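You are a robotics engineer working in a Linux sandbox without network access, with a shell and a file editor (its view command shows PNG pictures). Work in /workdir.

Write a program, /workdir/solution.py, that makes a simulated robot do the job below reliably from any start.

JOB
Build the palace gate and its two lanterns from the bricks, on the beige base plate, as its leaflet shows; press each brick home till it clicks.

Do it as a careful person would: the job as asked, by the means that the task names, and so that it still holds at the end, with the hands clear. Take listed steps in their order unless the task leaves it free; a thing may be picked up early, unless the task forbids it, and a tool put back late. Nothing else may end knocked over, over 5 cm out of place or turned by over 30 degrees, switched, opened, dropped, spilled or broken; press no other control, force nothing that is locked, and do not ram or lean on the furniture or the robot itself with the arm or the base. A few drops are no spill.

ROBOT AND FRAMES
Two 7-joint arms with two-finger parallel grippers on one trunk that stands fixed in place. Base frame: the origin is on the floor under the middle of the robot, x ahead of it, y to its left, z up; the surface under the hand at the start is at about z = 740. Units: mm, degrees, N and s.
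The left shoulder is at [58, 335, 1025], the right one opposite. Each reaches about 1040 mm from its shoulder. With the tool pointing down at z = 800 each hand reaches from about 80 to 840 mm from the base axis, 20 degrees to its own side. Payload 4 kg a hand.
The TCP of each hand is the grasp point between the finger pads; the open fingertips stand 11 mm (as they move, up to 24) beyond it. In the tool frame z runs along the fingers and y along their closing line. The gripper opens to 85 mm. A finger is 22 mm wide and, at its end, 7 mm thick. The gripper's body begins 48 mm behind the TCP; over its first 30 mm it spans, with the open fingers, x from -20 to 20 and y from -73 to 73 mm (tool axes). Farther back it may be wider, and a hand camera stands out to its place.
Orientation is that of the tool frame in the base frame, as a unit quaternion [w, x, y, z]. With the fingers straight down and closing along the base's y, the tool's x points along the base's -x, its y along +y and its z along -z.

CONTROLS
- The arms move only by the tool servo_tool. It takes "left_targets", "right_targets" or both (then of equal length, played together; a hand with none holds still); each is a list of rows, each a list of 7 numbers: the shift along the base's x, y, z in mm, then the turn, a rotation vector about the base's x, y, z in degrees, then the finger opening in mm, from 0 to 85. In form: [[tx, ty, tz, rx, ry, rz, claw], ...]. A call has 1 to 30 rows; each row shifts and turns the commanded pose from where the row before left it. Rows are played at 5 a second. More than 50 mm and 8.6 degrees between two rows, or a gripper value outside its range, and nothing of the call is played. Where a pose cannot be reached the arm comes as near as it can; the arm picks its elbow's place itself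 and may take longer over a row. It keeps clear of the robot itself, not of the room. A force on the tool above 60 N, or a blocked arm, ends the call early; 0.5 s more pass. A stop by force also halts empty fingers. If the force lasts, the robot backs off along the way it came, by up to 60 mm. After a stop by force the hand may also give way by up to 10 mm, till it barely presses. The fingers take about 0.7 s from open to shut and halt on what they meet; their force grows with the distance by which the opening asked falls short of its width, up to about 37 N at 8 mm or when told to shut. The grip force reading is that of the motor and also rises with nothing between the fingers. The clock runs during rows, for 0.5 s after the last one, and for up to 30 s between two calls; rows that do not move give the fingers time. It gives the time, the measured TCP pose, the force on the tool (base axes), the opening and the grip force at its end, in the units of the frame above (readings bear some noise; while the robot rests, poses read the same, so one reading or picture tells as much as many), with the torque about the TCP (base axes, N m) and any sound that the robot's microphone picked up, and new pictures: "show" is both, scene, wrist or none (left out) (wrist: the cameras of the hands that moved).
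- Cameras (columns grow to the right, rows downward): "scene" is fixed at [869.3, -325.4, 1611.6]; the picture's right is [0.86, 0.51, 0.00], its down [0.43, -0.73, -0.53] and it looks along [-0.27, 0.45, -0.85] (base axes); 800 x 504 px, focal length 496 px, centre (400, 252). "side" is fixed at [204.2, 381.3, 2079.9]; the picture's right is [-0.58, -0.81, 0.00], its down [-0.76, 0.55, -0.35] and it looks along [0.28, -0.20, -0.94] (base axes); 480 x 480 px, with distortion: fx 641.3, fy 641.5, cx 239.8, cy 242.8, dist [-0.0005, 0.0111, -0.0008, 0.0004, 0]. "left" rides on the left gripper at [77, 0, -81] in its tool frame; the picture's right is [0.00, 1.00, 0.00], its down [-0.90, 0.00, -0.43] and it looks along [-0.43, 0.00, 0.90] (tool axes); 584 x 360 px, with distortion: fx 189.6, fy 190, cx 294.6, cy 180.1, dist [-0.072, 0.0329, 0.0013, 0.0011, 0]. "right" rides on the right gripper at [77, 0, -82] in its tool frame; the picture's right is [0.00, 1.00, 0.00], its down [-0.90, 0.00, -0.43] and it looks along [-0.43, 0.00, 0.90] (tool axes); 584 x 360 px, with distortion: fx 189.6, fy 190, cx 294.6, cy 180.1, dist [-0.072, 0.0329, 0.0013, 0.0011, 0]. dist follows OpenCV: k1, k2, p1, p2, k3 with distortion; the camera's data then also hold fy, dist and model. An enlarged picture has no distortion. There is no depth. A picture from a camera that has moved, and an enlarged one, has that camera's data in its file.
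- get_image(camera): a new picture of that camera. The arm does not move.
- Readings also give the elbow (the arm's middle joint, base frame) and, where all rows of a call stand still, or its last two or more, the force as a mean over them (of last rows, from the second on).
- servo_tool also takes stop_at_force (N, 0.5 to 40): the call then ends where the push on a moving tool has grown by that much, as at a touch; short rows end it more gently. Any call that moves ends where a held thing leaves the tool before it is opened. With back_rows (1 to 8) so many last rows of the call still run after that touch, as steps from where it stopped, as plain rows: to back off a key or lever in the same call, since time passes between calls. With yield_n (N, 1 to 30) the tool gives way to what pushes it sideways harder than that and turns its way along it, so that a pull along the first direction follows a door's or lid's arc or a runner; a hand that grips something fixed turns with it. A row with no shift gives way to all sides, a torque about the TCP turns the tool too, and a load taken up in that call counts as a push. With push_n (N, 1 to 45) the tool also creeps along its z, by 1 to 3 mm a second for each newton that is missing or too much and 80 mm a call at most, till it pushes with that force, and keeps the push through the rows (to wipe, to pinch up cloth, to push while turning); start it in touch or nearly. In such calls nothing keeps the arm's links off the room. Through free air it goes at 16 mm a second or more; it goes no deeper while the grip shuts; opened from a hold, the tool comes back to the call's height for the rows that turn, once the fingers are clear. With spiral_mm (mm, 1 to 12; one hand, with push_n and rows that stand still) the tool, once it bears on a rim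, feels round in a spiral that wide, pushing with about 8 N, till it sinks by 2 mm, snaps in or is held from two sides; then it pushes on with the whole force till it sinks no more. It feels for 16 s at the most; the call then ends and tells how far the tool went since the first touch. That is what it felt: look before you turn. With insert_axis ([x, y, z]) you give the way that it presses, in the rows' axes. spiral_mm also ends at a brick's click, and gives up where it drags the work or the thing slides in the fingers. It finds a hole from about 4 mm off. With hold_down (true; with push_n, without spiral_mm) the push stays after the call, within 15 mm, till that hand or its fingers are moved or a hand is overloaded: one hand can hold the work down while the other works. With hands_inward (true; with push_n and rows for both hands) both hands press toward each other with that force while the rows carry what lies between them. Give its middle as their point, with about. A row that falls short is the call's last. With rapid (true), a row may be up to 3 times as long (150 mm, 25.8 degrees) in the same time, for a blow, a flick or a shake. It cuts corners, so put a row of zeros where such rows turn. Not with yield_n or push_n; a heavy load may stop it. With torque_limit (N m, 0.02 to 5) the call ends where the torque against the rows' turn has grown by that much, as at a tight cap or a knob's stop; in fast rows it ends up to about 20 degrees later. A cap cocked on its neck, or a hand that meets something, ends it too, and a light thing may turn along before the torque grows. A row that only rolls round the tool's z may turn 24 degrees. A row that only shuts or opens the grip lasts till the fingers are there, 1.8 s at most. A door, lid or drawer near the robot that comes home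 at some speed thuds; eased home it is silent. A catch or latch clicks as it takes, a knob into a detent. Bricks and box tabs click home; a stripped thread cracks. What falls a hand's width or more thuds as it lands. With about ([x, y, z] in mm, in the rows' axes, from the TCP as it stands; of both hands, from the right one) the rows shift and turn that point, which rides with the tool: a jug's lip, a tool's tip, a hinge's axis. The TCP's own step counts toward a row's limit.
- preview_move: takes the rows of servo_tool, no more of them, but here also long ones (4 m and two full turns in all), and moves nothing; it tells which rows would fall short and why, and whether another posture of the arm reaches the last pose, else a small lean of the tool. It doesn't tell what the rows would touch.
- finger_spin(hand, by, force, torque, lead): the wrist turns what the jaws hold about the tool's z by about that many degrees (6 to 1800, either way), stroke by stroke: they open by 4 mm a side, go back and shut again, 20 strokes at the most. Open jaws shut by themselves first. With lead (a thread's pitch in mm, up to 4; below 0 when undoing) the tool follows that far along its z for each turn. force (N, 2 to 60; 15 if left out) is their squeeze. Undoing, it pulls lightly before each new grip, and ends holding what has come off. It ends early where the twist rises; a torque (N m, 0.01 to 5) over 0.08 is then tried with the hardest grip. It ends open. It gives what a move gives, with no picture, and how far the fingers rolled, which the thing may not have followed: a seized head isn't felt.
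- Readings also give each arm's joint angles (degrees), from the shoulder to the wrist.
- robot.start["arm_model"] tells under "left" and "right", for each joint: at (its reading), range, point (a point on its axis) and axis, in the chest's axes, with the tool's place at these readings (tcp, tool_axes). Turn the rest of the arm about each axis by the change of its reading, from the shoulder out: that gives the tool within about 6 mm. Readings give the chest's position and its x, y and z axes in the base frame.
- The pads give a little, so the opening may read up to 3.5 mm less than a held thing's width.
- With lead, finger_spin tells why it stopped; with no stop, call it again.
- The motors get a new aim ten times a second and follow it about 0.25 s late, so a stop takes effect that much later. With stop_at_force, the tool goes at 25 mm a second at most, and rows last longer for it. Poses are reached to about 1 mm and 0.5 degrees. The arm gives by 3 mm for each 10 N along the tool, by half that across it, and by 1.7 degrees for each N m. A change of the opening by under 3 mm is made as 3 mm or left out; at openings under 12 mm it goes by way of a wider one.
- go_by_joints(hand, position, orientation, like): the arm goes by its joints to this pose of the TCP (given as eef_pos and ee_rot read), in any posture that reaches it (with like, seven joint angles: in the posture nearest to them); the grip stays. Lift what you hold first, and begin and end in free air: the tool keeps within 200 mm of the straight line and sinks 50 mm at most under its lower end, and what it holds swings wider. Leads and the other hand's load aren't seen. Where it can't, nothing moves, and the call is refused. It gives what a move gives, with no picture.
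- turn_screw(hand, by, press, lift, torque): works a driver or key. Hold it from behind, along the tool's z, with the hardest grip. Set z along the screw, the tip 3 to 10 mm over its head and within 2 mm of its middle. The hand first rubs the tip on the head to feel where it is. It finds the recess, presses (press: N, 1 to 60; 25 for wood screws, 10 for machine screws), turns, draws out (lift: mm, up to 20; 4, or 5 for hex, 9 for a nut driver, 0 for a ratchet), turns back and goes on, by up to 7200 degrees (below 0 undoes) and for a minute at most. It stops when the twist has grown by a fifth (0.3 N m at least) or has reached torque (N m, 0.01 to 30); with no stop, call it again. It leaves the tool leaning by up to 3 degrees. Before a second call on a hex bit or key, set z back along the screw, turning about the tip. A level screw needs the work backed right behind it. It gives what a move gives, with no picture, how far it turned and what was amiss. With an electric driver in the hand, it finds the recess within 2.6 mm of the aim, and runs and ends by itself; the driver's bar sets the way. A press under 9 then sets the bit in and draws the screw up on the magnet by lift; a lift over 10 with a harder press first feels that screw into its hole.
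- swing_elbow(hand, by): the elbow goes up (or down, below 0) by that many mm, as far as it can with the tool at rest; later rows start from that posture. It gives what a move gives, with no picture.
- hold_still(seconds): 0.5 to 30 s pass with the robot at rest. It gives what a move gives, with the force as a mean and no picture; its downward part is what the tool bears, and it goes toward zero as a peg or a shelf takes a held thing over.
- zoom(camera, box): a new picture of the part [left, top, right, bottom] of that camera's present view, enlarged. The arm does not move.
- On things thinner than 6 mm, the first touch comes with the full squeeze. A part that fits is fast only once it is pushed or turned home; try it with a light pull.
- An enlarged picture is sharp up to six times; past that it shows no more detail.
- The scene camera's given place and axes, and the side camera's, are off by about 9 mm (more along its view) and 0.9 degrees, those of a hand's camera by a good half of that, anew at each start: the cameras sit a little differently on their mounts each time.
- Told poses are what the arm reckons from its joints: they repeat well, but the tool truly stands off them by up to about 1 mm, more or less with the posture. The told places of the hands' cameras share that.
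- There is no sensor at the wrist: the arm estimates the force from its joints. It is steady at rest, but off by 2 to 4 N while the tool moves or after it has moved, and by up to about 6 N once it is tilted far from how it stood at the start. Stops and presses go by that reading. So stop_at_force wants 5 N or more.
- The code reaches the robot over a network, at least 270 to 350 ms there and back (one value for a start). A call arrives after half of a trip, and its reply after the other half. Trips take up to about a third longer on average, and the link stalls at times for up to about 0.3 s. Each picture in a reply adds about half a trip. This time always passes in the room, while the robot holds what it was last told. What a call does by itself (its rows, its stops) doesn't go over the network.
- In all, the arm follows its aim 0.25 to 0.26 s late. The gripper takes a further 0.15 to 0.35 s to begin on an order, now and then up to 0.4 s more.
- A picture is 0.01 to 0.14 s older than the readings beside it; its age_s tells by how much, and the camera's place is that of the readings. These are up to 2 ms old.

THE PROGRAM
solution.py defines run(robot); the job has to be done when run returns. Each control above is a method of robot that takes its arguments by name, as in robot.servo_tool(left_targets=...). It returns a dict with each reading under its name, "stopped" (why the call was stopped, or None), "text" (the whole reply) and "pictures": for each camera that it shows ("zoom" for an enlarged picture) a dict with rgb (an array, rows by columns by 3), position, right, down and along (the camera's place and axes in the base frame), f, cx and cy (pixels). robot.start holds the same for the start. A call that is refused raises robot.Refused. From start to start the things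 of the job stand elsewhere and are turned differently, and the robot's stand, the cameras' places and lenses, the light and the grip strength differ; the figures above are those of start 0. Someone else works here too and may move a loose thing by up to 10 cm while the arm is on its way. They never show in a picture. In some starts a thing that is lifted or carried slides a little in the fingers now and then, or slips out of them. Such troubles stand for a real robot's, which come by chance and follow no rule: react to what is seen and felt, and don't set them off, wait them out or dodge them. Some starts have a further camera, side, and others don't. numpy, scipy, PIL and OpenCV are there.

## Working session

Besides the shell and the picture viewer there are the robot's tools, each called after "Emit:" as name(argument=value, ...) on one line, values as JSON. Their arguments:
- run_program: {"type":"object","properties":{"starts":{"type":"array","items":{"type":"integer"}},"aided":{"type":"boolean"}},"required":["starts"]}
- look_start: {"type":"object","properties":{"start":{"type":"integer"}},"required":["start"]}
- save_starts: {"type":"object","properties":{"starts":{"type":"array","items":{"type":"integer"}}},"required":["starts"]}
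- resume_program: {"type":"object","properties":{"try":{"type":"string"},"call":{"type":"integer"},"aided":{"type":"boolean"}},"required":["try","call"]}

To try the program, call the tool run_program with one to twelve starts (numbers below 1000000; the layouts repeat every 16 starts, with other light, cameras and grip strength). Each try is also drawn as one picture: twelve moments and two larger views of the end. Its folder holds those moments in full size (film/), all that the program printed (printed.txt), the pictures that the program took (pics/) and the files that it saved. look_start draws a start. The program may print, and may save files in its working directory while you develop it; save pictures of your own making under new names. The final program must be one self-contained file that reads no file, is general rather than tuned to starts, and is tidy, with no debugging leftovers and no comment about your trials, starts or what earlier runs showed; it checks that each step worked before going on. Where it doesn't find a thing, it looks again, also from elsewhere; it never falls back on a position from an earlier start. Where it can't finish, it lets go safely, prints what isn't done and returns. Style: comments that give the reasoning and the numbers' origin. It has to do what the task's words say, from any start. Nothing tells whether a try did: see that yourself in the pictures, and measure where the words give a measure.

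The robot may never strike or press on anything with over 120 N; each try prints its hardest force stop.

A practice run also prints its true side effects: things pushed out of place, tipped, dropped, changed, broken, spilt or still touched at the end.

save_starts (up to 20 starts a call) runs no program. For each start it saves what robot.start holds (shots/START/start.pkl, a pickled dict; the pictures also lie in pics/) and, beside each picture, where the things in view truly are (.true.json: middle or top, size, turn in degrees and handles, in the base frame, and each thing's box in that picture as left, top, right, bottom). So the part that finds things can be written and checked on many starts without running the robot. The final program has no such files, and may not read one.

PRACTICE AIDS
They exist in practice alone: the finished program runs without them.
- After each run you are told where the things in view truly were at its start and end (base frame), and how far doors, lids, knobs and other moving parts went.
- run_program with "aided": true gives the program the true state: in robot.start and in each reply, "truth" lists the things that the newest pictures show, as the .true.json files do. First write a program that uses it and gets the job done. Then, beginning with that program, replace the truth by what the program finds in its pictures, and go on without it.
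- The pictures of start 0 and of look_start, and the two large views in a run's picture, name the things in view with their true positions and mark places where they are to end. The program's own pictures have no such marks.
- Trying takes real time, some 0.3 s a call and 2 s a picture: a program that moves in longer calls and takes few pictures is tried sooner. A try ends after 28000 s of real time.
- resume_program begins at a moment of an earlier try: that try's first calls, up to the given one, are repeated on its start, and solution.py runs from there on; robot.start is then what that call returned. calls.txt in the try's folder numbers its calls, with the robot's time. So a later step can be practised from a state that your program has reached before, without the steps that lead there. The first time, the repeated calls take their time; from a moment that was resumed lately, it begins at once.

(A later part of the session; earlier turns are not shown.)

```bash
cd /workdir && wc -l src/* && ls runs | tail -20
```

```text
   254 src/a_parts.py
   262 src/b_edges.py
   359 src/c_find.py
   230 src/d_arm.py
   141 src/e_plan.py
   213 src/f_hand.py
   707 src/g_job.py
  2166 total
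014_start3
014_start6
015_start1
015_start10
015_start2
015_start3
015_start4
015_start5
015_start6
015_start7
016_start11
016_start12
016_start13
016_start14
016_start8
016_start9
017_start12
017_start14
017_start8
017_start9
```

```bash
cd /workdir && cat src/a_parts.py src/b_edges.py
```

```text
import copy
from collections import Counter

import cv2
import numpy as np
from scipy.optimize import least_squares
from scipy.spatial.transform import Rotation

cv2.setNumThreads(1)

X, Y, Z = np.eye(3)
TABLE = 740.0       # the table's height, from the task's description


# ------------------------------------------------------------------ frames
# A pose is a 4 x 4 matrix; lengths are in mm and angles in degrees.

def turn(axis, degrees=1.0):
    """Rotation matrix about an axis (or of a rotation vector in degrees)."""
    return cv2.Rodrigues(np.radians(np.asarray(axis, float) * degrees))[0]


def rotvec(rot):
    return Rotation.from_matrix(rot).as_rotvec(degrees=True)


def pose(point=(0, 0, 0), rot=np.eye(3)):
    m = np.eye(4)
    m[:3, :3], m[:3, 3] = rot, point
    return m


def inv(m):
    return pose(-m[:3, :3].T @ m[:3, 3], m[:3, :3].T)


def carry(m, points):
    return np.asarray(points, float) @ m[:3, :3].T + m[:3, 3]


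def shifted(m, by):
    return pose(m[:3, 3] + by, m[:3, :3])


def flat(x, y, z, yaw):
    return pose((x, y, z), turn(Z, yaw))


def yaw_of(m):
    return np.degrees(np.arctan2(m[1, 0], m[0, 0]))


def norm(v):
    return np.linalg.norm(v, axis=-1)


def unit(v):
    return v / np.maximum(norm(v), 1e-9)[..., None]


def angle_between(a, b):
    return np.degrees(np.arccos(np.clip(unit(a) @ unit(b), -1, 1)))


def righting(up):
    """The least turn that takes a direction to the vertical."""
    axis = np.cross(up, Z)
    return turn(unit(axis) if norm(axis) > 1e-6 else Y, angle_between(up, Z))


def wrap(angle, period=360.0):
    return (angle + period / 2) % period - period / 2


# ------------------------------------------------------------------ the parts
# The bricks are of the large, toddler's kind: twice the small brick's measures.
PITCH, COURSE, THIN = 16.0, 19.2, 6.4
STUD_HEIGHT, STUD_RADIUS, STUD_BORE = 4.13, 4.63, 2.85     # of the rims, measured in enlarged pictures
WALL_THICKNESS, TUBE_RADIUS, TUBE_BORE = 3.2, 6.6, 4.5    # of the undersides, likewise
LIP = 6.4       # height of a sloped brick's low end
PLAY = 0.13     # a brick's face stands this far inside its grid line
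BEVEL = 0.11    # and a rounded edge shows this far inside both its faces


class Solid:
    """A convex body: an outline in the plane across `axis`, drawn out along it."""

    def __init__(self, outline, axis, low, high):
        outline = np.asarray(outline, float)
        self.count = len(outline)
        self.corners = np.vstack([np.insert(outline, axis, h, axis=1) for h in (low, high)])
        along = np.eye(3)[axis]
        ring = self.corners[:self.count]
        normals = unit(np.cross(np.roll(ring, -1, 0) - ring, along))
        normals *= np.sign(np.sum(normals * (ring - ring.mean(0)), 1))[:, None]
        self.normals = np.vstack([normals, -along, along])
        self.offsets = (self.corners @ self.normals.T).max(0)

    def distance(self, points):
        """Lower bound of the points' distance from the body; below 0 inside it."""
        return (points @ self.normals.T - self.offsets).max(-1)

    def hides(self, points, eye, shrink=0.3):
        """Which of the points the body hides from the eye."""
        room = self.offsets - shrink - points @ self.normals.T
        rate = (eye - points) @ self.normals.T
        at = room / np.where(np.abs(rate) < 1e-9, 1e-9, rate)
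        enter = np.where(rate < 0, at, 0).max(1)
        leave = np.where(rate >= 0, at, 1).min(1)
        return enter < leave


def box(x0, x1, y0, y1, z0, z1):
    return Solid([(x0, y0), (x1, y0), (x1, y1), (x0, y1)], 2, z0, z1)


def circle(count):
    a = (np.arange(count) + 0.5) * 2 * np.pi / count
    return np.stack([np.cos(a), np.sin(a), 0 * a], 1)


def grid(length, width):
    return (np.mgrid[:length, :width, :1].reshape(3, -1).T - (length / 2 - 0.5, width / 2 - 0.5, 0)) * PITCH


class Shape:
    """A part's body and points along the edges that a camera can see on it.

    The origin is the middle of its underside, x runs along it and z along the
    studs; a sloped brick has its studs at -x.
    """

    def __init__(self, length, width, height, form="box", black=False):
        self.form, self.height = form, height
        self.half = a, b = length * PITCH / 2 - PLAY, width * PITCH / 2 - PLAY
        if form == "slope":
            side = [(-a, 0), (a, 0), (a, LIP), (PITCH - a, height), (-a, height)]
            self.body = Solid(side, 1, -b, b)
        elif form == "round":
            self.body = Solid(circle(32)[:, :2] * a / np.cos(np.pi / 32), 2, 0, height)
        else:
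            self.body = box(-a, a, -b, b, 0, height)
        self.symmetry = 360 if form == "slope" else 90 if length == width else 180
        self.studs = grid(length, width)[:2 if form == "slope" else None] + Z * height
        self.tubes = grid(length - 1, width - 1)[:0 if form == "round" else None]
        self.hull = np.vstack([self.body.corners] + [
            s + circle(4) * STUD_RADIUS + Z * STUD_HEIGHT for s in self.studs])
        self.middle, self.radius = Z * height / 2, np.hypot(a, b)
        rows = self._body_edges() + self._stud_edges() + self._underside_edges()
        self.points, self.tangents, self.face_a, self.face_b, roles = map(np.array, zip(*rows))
        self.on_stud, self.outline_only, self.under = roles == "stud", roles == "outline", roles == "under"
        self.light_rim = self.on_stud & (not black)     # glare can turn black's light and shade round
        self.bounds = box(-a, a, -b, b, 0, height + STUD_HEIGHT)
        # Which of its own directions points up in each way that it can lie, upright first.
        if form == "slope":
            from_stud_to_lip = (a + PITCH - STUD_RADIUS, 0, LIP - height - STUD_HEIGHT)
            self.rests = [Z, X, Y, -Y, unit(np.cross(Y, from_stud_to_lip))]
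        else:
            self.rests = [Z, *(turn(Z, angle) @ X for angle in range(0, 360, 15 if form == "round" else 90)), -Z]

    def lying(self, rot, point, level=TABLE):
        """Its pose on a level, turned so and with its middle over a point."""
        return pose((*(point[:2] - (rot @ self.middle)[:2]), level - (self.hull @ rot[2]).min()), rot)

    def rest_near(self, up):
        return max(self.rests, key=lambda rest: rest @ up)

    def settled(self, place):
        """The pose in which it comes to lie on the table from one near a rest."""
        rot = place[:3, :3]
        return self.lying(righting(rot @ self.rest_near(rot[2])) @ rot, carry(place, self.middle))

    def _body_edges(self):
        body, n, rows = self.body, self.body.count, []
        lines = []
        for i in range(n):
            j = (i + 1) % n
            lines += [(i, j, i, n, "body"), (i + n, j + n, i, n + 1, "body"),
                      (j, j + n, i, j, "outline" if self.form == "round" else "body")]
        for i, j, fa, fb, role in lines:
            if role == "body" and angle_between(body.normals[fa], body.normals[fb]) < 30:
                continue    # so blunt a crease leaves no line in a picture
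            p, q = body.corners[[i, j]] - BEVEL * (role == "body") * (body.normals[fa] + body.normals[fb])
            count = max(1, round(norm(q - p) / 2.5))
            rows += [(p + (q - p) * (k + 0.5) / count, unit(q - p), body.normals[fa], body.normals[fb], role)
                     for k in range(count)]
        return rows

    def _stud_edges(self):
        # A stud's rim is lighter than its hole and its side; the tangents' sense records which way.
        rows = []
        for stud in self.studs + Z * STUD_HEIGHT:
            rows += [(stud + r * STUD_RADIUS, np.cross(Z, r), Z, r, "stud") for r in circle(10)]
            rows += [(stud + r * STUD_BORE, np.cross(r, Z), Z, 0 * Z, "stud") for r in circle(10)]
        return rows

    def _underside_edges(self):
        a, b = np.array(self.half) - WALL_THICKNESS
        rings = [(tube, radius, 12) for tube in self.tubes for radius in (TUBE_RADIUS, TUBE_BORE)]
        lines = []
        if self.form == "round":
            rings.append((0 * Z, a, 32))
        else:
            for side in (-1, 1):
                lines += [(np.array((x, side * b, 0)), X) for x in np.linspace(1 - a, a - 1, int(a * 0.8))]
                lines += [(np.array((side * a, y, 0)), Y) for y in np.linspace(1 - b, b - 1, int(b * 0.8))]
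        lines += [(centre + r * radius, np.cross(Z, r)) for centre, radius, count in rings for r in circle(count)]
        return [(point, tangent, -Z, -Z, "under") for point, tangent in lines]

    def seen_from(self, eye):
        """Which edge points face an eye (in the part's frame) and lie behind none of its studs."""
        ray = eye - self.points
        a, b = np.sum(self.face_a * ray, 1) > 0, np.sum(self.face_b * ray, 1) > 0
        seen = np.where(self.outline_only, a != b, a | b)
        # Seen edge on, a face's pattern shrinks to a line, which any edge would seem to bear out.
        grazing = np.abs(ray[:, 2]) < 0.25 * norm(ray)
        seen &= ~(grazing & (self.under | self.on_stud & ~b))
        if eye[2] > self.height + STUD_HEIGHT:
            low = np.flatnonzero(seen & ~self.on_stud)
            rise = (self.height + STUD_HEIGHT - self.points[low, 2]) / ray[low, 2]
            over = self.points[low, :2] + ray[low, :2] * rise[:, None]
            seen[low] = norm(over[:, None] - self.studs[:, :2]).min(1) > STUD_RADIUS + 0.3
        else:
            seen[self.on_stud] &= ~self.body.hides(self.points[self.on_stud], eye)
        return seen


SQUARE, ROUND = Shape(2, 2, COURSE), Shape(2, 2, COURSE, "round")
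PLATE = Shape(10, 8, THIN)
KINDS = {
    "grey 2x3": Shape(3, 2, COURSE), "teal 2x4": Shape(4, 2, COURSE), "teal 2x6": Shape(6, 2, COURSE),
    "red 2x2": SQUARE, "orange 2x2": SQUARE, "yellow 2x2": SQUARE,
    "yellow round": ROUND, "white round": ROUND,
    "black slope": Shape(3, 2, COURSE, "slope", black=True), "black cap": Shape(2, 2, THIN, black=True),
}
HUES = {"red": 1, "orange": 22, "yellow": 39, "teal": 176}     # degrees, as the cameras show the bricks


# ------------------------------------------------------------------ the model on the leaflet
# (kind, u, v, course, yaw) in the leaflet's order, on the plate's frame: u along its ten
# studs, v along its eight, from its middle. The gate stands in the second and third row
# from the back, the lanterns in the front corners.
MODEL = [(kind, pose((u, v, THIN + course * COURSE), turn(Z, yaw))) for kind, u, v, course, yaw in [
    ("grey 2x3", -40, 32, 0, 0), ("grey 2x3", 40, 32, 0, 0),                                        # step 2
    ("red 2x2", -32, 32, 1, 0), ("red 2x2", 32, 32, 1, 0),                                          # step 3
    ("teal 2x6", 0, 32, 2, 0),                                                                      # step 4
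    ("yellow 2x2", 0, 32, 3, 0), ("black slope", -40, 32, 3, 180), ("black slope", 40, 32, 3, 0),   # step 5
    ("red 2x2", -16, 32, 4, 0), ("red 2x2", 16, 32, 4, 0),                                          # step 6
    ("teal 2x4", 0, 32, 5, 0),                                                                      # step 7
    ("black slope", -24, 32, 6, 180), ("black slope", 24, 32, 6, 0), ("yellow round", 0, 32, 7, 0),  # step 8
    ("white round", -64, -48, 0, 0), ("white round", 64, -48, 0, 0),                                # step 9
    ("orange 2x2", -64, -48, 1, 0), ("orange 2x2", 64, -48, 1, 0),                                  # step 10
    ("black cap", -64, -48, 2, 0), ("black cap", 64, -48, 2, 0),
]]


# ------------------------------------------------------------------ fitting shapes to pictures

class View:
    """An undistorted picture and its camera's pose (x right, y down, z along the view)."""

    def __init__(self, rgb, f, centre, camera, hand):
        self.rgb, self.f, self.centre, self.camera, self.hand = rgb, f, np.asarray(centre, float), camera, hand
        self.size = np.array(rgb.shape[1::-1])
        self.hiders = []    # (solid, pose) of what may stand in front of the parts
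        # The square root lifts the faint edges of the black bricks to the level of the others.
        tone = cv2.GaussianBlur(np.sqrt(rgb.astype(np.float32) + 4), (0, 0), 0.7)
        gx, gy = (cv2.Sobel(tone, cv2.CV_32F, *d, scale=1 / 8) for d in ((1, 0), (0, 1)))
        # Most of a picture is bare table, so a low quantile of the gradient is its grain.
        grain = np.quantile(np.sqrt(np.mean(gx[::3, ::3] ** 2 + gy[::3, ::3] ** 2, 2)), 0.3)
        self.slopes = gx, gy, max(0.06, 4.5 * grain)    # along columns, along rows, and what counts as an edge

    def behind(self, parts):
        """The same view, with what these (shape, pose) parts hide left out."""
        view = copy.copy(self)
        view.hiders = self.hiders + [(shape.body, place) for shape, place in parts]
        return view

    @property
    def eye(self):
        return self.camera[:3, 3]

    def project(self, points):
        local = (points - self.eye) @ self.camera[:3, :3]
        return local[..., :2] / np.maximum(local[..., 2:], 1.0) * self.f + self.centre

    def on_level(self, pixels, z):
        """Where the pixels' rays meet the level z."""
        pixels = (np.asarray(pixels, float) - self.centre) / self.f
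        rays = pixels @ self.camera[:3, :2].T + self.camera[:3, 2]
        return self.eye + rays * ((z - self.eye[2]) / np.minimum(rays[..., 2], -0.05))[..., None]

    def scale(self, point):
        """Pixels per mm at a point."""
        return self.f / max((point - self.eye) @ self.camera[:3, 2], 1.0)

    def shows(self, points, margin=2):
        pixels = self.project(points)
        shown = np.all((pixels >= margin) & (pixels <= self.size - 1 - margin), 1)
        for solid, place in self.hiders:
            back = inv(place)
            shown[shown] = ~solid.hides(carry(back, points[shown]), carry(back, self.eye))
        return shown

    def sample(self, image, pixels):
        pixels = pixels.astype(np.float32)
        return cv2.remap(image, pixels[..., 0], pixels[..., 1], cv2.INTER_LINEAR,
                         borderMode=cv2.BORDER_REPLICATE)


def edge_points(view, parts, place, hide=True):
    """The visible edge points of (shape, pose) parts that move together, and their normals in the picture."""
    points, tangents, rims = [], [], []
    for shape, local in parts:
        m = place @ local
        eye = carry(inv(m), view.eye)
        seen = shape.seen_from(eye)
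        points.append(carry(m, shape.points[seen]))
        tangents.append(shape.tangents[seen] @ m[:3, :3].T)
        rims.append(shape.light_rim[seen] & (unit(eye - shape.middle)[2] > 0.3))
    points, tangents, rims = map(np.concatenate, (points, tangents, rims))
    share = 1.0
    if hide:
        keep = view.shows(points)
        share = keep.mean()
        for shape, local in parts if len(parts) > 1 else ():
            back = inv(place @ local)
            keep[keep] = ~shape.body.hides(carry(back, points[keep]), carry(back, view.eye))
        points, tangents, rims = points[keep], tangents[keep], rims[keep]
    run = unit(view.project(points + tangents * 0.1) - view.project(points))
    return points, run[:, ::-1] * (1, -1), rims, share


def nearest_edges(view, pixels, normals, rims, reach):
    """For each pixel: how far along its normal the likeliest edge lies, and how clear it is (0 to 1)."""
    steps = np.arange(-np.ceil(2 * reach) - 2, np.ceil(2 * reach) + 2.1) / 2
    line = pixels[:, None] + normals[:, None] * steps[:, None]
    gx, gy, level = view.slopes
    gx, gy = view.sample(gx, line), view.sample(gy, line)
    nx, ny = normals[:, 0, None, None], normals[:, 1, None, None]
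    across = gx * nx + gy * ny
    across[rims] = np.maximum(across[rims], 0)
    across = np.sqrt(np.mean(across ** 2, 2))
    along = np.sqrt(np.mean((gx * ny - gy * nx) ** 2, 2))
    before, here, after = across[:, :-4], across[:, 2:-2], across[:, 4:]
    peak = (here >= across[:, 1:-3]) & (here > across[:, 3:-1])
    clear = np.maximum(here - along[:, 2:-2], 0) ** 2
    clear = peak * clear / (clear + level ** 2)
    row = np.arange(len(pixels))
    best = np.argmax(clear * np.exp(-(steps[2:-2] / reach) ** 2), 1)
    a, b, c = before[row, best], here[row, best], after[row, best]
    fine = np.clip(0.5 * (c - a) / np.maximum(2 * b - a - c, 1e-6), -0.5, 0.5)
    return steps[2:-2][best] + fine, clear[row, best]


class Fit:
    """A fitted pose with the evidence for it."""

    def __init__(self, view, parts, place):
        self.view, self.pose = view, place
        self.points, self.normals, self.rims, self.share = edge_points(view, parts, place)
        self.match = self.evidence = 0.0
        if len(self.points) < 12:
            return
        pixels = view.project(self.points)
        near = max(0.9, 0.35 * view.scale(place[:3, 3]))
        offsets, clear = nearest_edges(view, pixels, self.normals, self.rims, 2 * near)
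        self.weights = clear * np.exp(-(offsets / near) ** 2)
        self.pixels = pixels + self.normals * offsets[:, None]
        self.match = self.weights.mean()
        # Points that find no edge count against a shape, so that neither a part of
        # a larger brick nor a larger brick round a small one comes out best.
        self.evidence = np.sum(self.weights - 0.35)


# Ways in which a pose may move in a fit: (shift, turn) in the base frame.
ON_TABLE = np.eye(6)[[0, 1, 5]]
FREE = np.eye(6)


def refine(view, parts, place, ways=ON_TABLE, reach=2.0, slack=30.0):
    """Draws a pose onto the picture's edges from up to `reach` mm off.

    `slack` is how far each way is expected to go (mm, degrees); it holds the pose
    where the picture says little.
    """
    pixel_reach = reach * view.scale(place[:3, 3])
    hold = np.diag(1 / np.broadcast_to(slack, len(ways)) ** 2)
    gone = np.zeros(len(ways))
    for step in range(8):
        near = max(pixel_reach * 0.7 ** step, 1.2)
        if step in (0, 3):
            points, normals, rims, _ = edge_points(view, parts, place)
            local = carry(inv(place), points)
        if len(local) < 12:
            break
        points = carry(place, local)
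        pixels = view.project(points)
        offsets, clear = nearest_edges(view, pixels, normals, rims, near)
        moves = ways[:, None, :3] + np.cross(np.radians(ways[:, None, 3:]), points - place[:3, 3])
        rates = np.sum((view.project(points + 0.01 * moves) - pixels) * normals, 2).T / 0.01
        change = np.zeros(len(ways))
        for _ in range(3):
            weights = clear / (1 + ((offsets - rates @ change) / (0.4 * near)) ** 2) ** 2
            change = np.linalg.solve((rates.T * weights) @ rates + hold,
                                     (rates.T * weights) @ offsets - hold @ gone)
        gone += change
        twist = change @ ways
        place = pose(place[:3, 3] + twist[:3], turn(twist[3:]) @ place[:3, :3])
    return Fit(view, parts, place)


def alone(shape):
    return [(shape, np.eye(4))]


def scan(view, parts, guesses, radius, keep=3, hide=False):
    """Slides each guessed pose up to `radius` mm across the picture; gives the likeliest level poses."""
    gx, gy, level = view.slopes
    scale = view.scale(guesses[0][:3, 3])
    shrink = min(1.0, 1.1 / scale)      # a pixel per mm is enough here
    reach = int(np.ceil(radius * scale * shrink))
    models = []
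    for guess in guesses:
        points, normals, _, _ = edge_points(view, parts, guess, hide)
        stride = 1 + len(points) // 400
        models.append((view.project(points[::stride]), normals[::stride]))
    every = np.vstack([m[0] for m in models])
    if not len(every):
        return []
    corner = np.maximum(every.min(0), -view.size) - (reach + 2) / shrink
    extent = np.minimum(every.max(0), 2 * view.size) - corner + (reach + 3) / shrink
    x0, y0 = np.floor(corner).astype(int)
    width, height = np.ceil(extent).astype(int)
    cut = np.float32([[1, 0, -x0], [0, 1, -y0]])
    gx, gy = (cv2.warpAffine(g, cut, (width, height), flags=cv2.INTER_NEAREST) for g in (gx, gy))
    xx, xy, yy = (gx * gx).mean(2), (gx * gy).mean(2), (gy * gy).mean(2)
    maps = []
    for a in np.arange(8) * np.pi / 8:
        lead = np.maximum((xx - yy) * np.float32(np.cos(2 * a)) + xy * np.float32(2 * np.sin(2 * a)), 0)
        lead = lead ** 3 / ((xx + yy) ** 2 + 1e-9)
        lead = cv2.GaussianBlur(lead / (lead + np.float32(2 * level ** 2)), (0, 0), 0.6 / shrink)
        maps.append(cv2.resize(lead, None, fx=shrink, fy=shrink, interpolation=cv2.INTER_AREA))
    windows = np.lib.stride_tricks.sliding_window_view(np.array(maps), (2 * reach + 1,) * 2, (1, 2))
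    found = []
    for guess, (pixels, normals) in zip(guesses, models):
        if len(pixels) < 12:
            continue
        at = np.round((pixels - (x0, y0) + 0.5) * shrink - 0.5).astype(int) - reach
        at = np.clip(at, 0, np.array(windows.shape[2:0:-1]) - 1)
        bins = np.round(np.arctan2(normals[:, 1], normals[:, 0]) * 8 / np.pi).astype(int) % 8
        score = np.zeros(windows.shape[3:], np.float32)
        for k in range(0, len(bins), 50):
            score += windows[bins[k:k + 50], at[k:k + 50, 1], at[k:k + 50, 0]].sum(0)
        score /= len(bins)
        middle = view.on_level(pixels.mean(0), carry(guess, parts[0][0].middle * 2)[2])
        for _ in range(keep):
            row, column = np.unravel_index(score.argmax(), score.shape)
            slide = (np.array([column, row]) - reach) / shrink
            found.append((score[row, column],
                          shifted(guess, view.on_level(pixels.mean(0) + slide, middle[2]) - middle)))
            score[max(row - 3, 0):row + 4, max(column - 3, 0):column + 4] = 0
    found.sort(key=lambda item: -item[0])
    best = []
    for _, place in found:
        if all(norm(place[:3, 3] - b[:3, 3]) > 3 or norm(rotvec(place[:3, :3] @ b[:3, :3].T)) > 12 for b in best):
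            best.append(place)
            if len(best) == keep:
                break
    return best


def spun(place, angles, pivot=(0, 0, 0)):
    """The pose turned about the vertical through one of its points, by each angle."""
    centre = carry(place, pivot)
    return [pose(centre) @ flat(0, 0, 0, a) @ pose(-centre) @ place for a in angles]


def strongest(fits):
    return max(fits, key=lambda fit: fit.evidence, default=None)


def locate(view, parts, guesses, radius, keep=3, ways=ON_TABLE):
    """The best fit near the guesses, or None."""
    best = strongest(refine(view, parts, p, ways) for p in scan(view, parts, guesses, radius, keep))
    if best and 0.28 < best.match < 0.65:
        # Between two guesses a fit can catch on the wrong edges: try finer steps round it.
        again = scan(view, parts, spun(best.pose, range(-6, 7, 2), parts[0][0].middle), 4, 2)
        best = strongest([best] + [refine(view, parts, p, ways, 1.2) for p in again])
    return best


def stitch(pictures):
    """One picture, focal length and centre from enlargements taken from one place."""
    f = max(p["f"] for p in pictures)
    if len(pictures) == 1:
        return pictures[0]["rgb"], f, (pictures[0]["cx"], pictures[0]["cy"])
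    spans = np.array([(np.array([(0, 0), np.array(p["rgb"].shape[1::-1]) - 1]) - (p["cx"], p["cy"])) * f / p["f"]
                      for p in pictures])
    centre = -np.floor(spans[:, 0].min(0))
    size = tuple(np.ceil(spans[:, 1].max(0) + centre).astype(int))
    total, weight = np.zeros((*size[::-1], 3), np.float32), np.zeros(size[::-1], np.float32)
    for p, span in sorted(zip(pictures, spans), key=lambda item: norm(item[1].mean(0))):
        k = f / p["f"]
        move = np.float32([[k, 0, span[0, 0] + centre[0]], [0, k, span[0, 1] + centre[1]]])
        rows, columns = (np.minimum(np.arange(n), np.arange(n)[::-1]) for n in p["rgb"].shape[:2])
        feather = cv2.warpAffine(np.float32(np.outer(rows, columns)), move, size)
        tile = cv2.warpAffine(np.float32(p["rgb"]), move, size, flags=cv2.INTER_CUBIC,
                              borderMode=cv2.BORDER_REPLICATE)
        # Each enlargement has its own exposure: match it where it overlaps the others.
        both = (feather > 100) & (weight > 100)
        if both.any():
            tile *= np.median((total[both][::7] / weight[both][::7, None] + 1) / (tile[both][::7] + 1), 0)
        total += tile * feather[..., None]
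        weight += feather
    return np.clip(total / np.maximum(weight, 1e-3)[..., None], 0, None), f, centre
```

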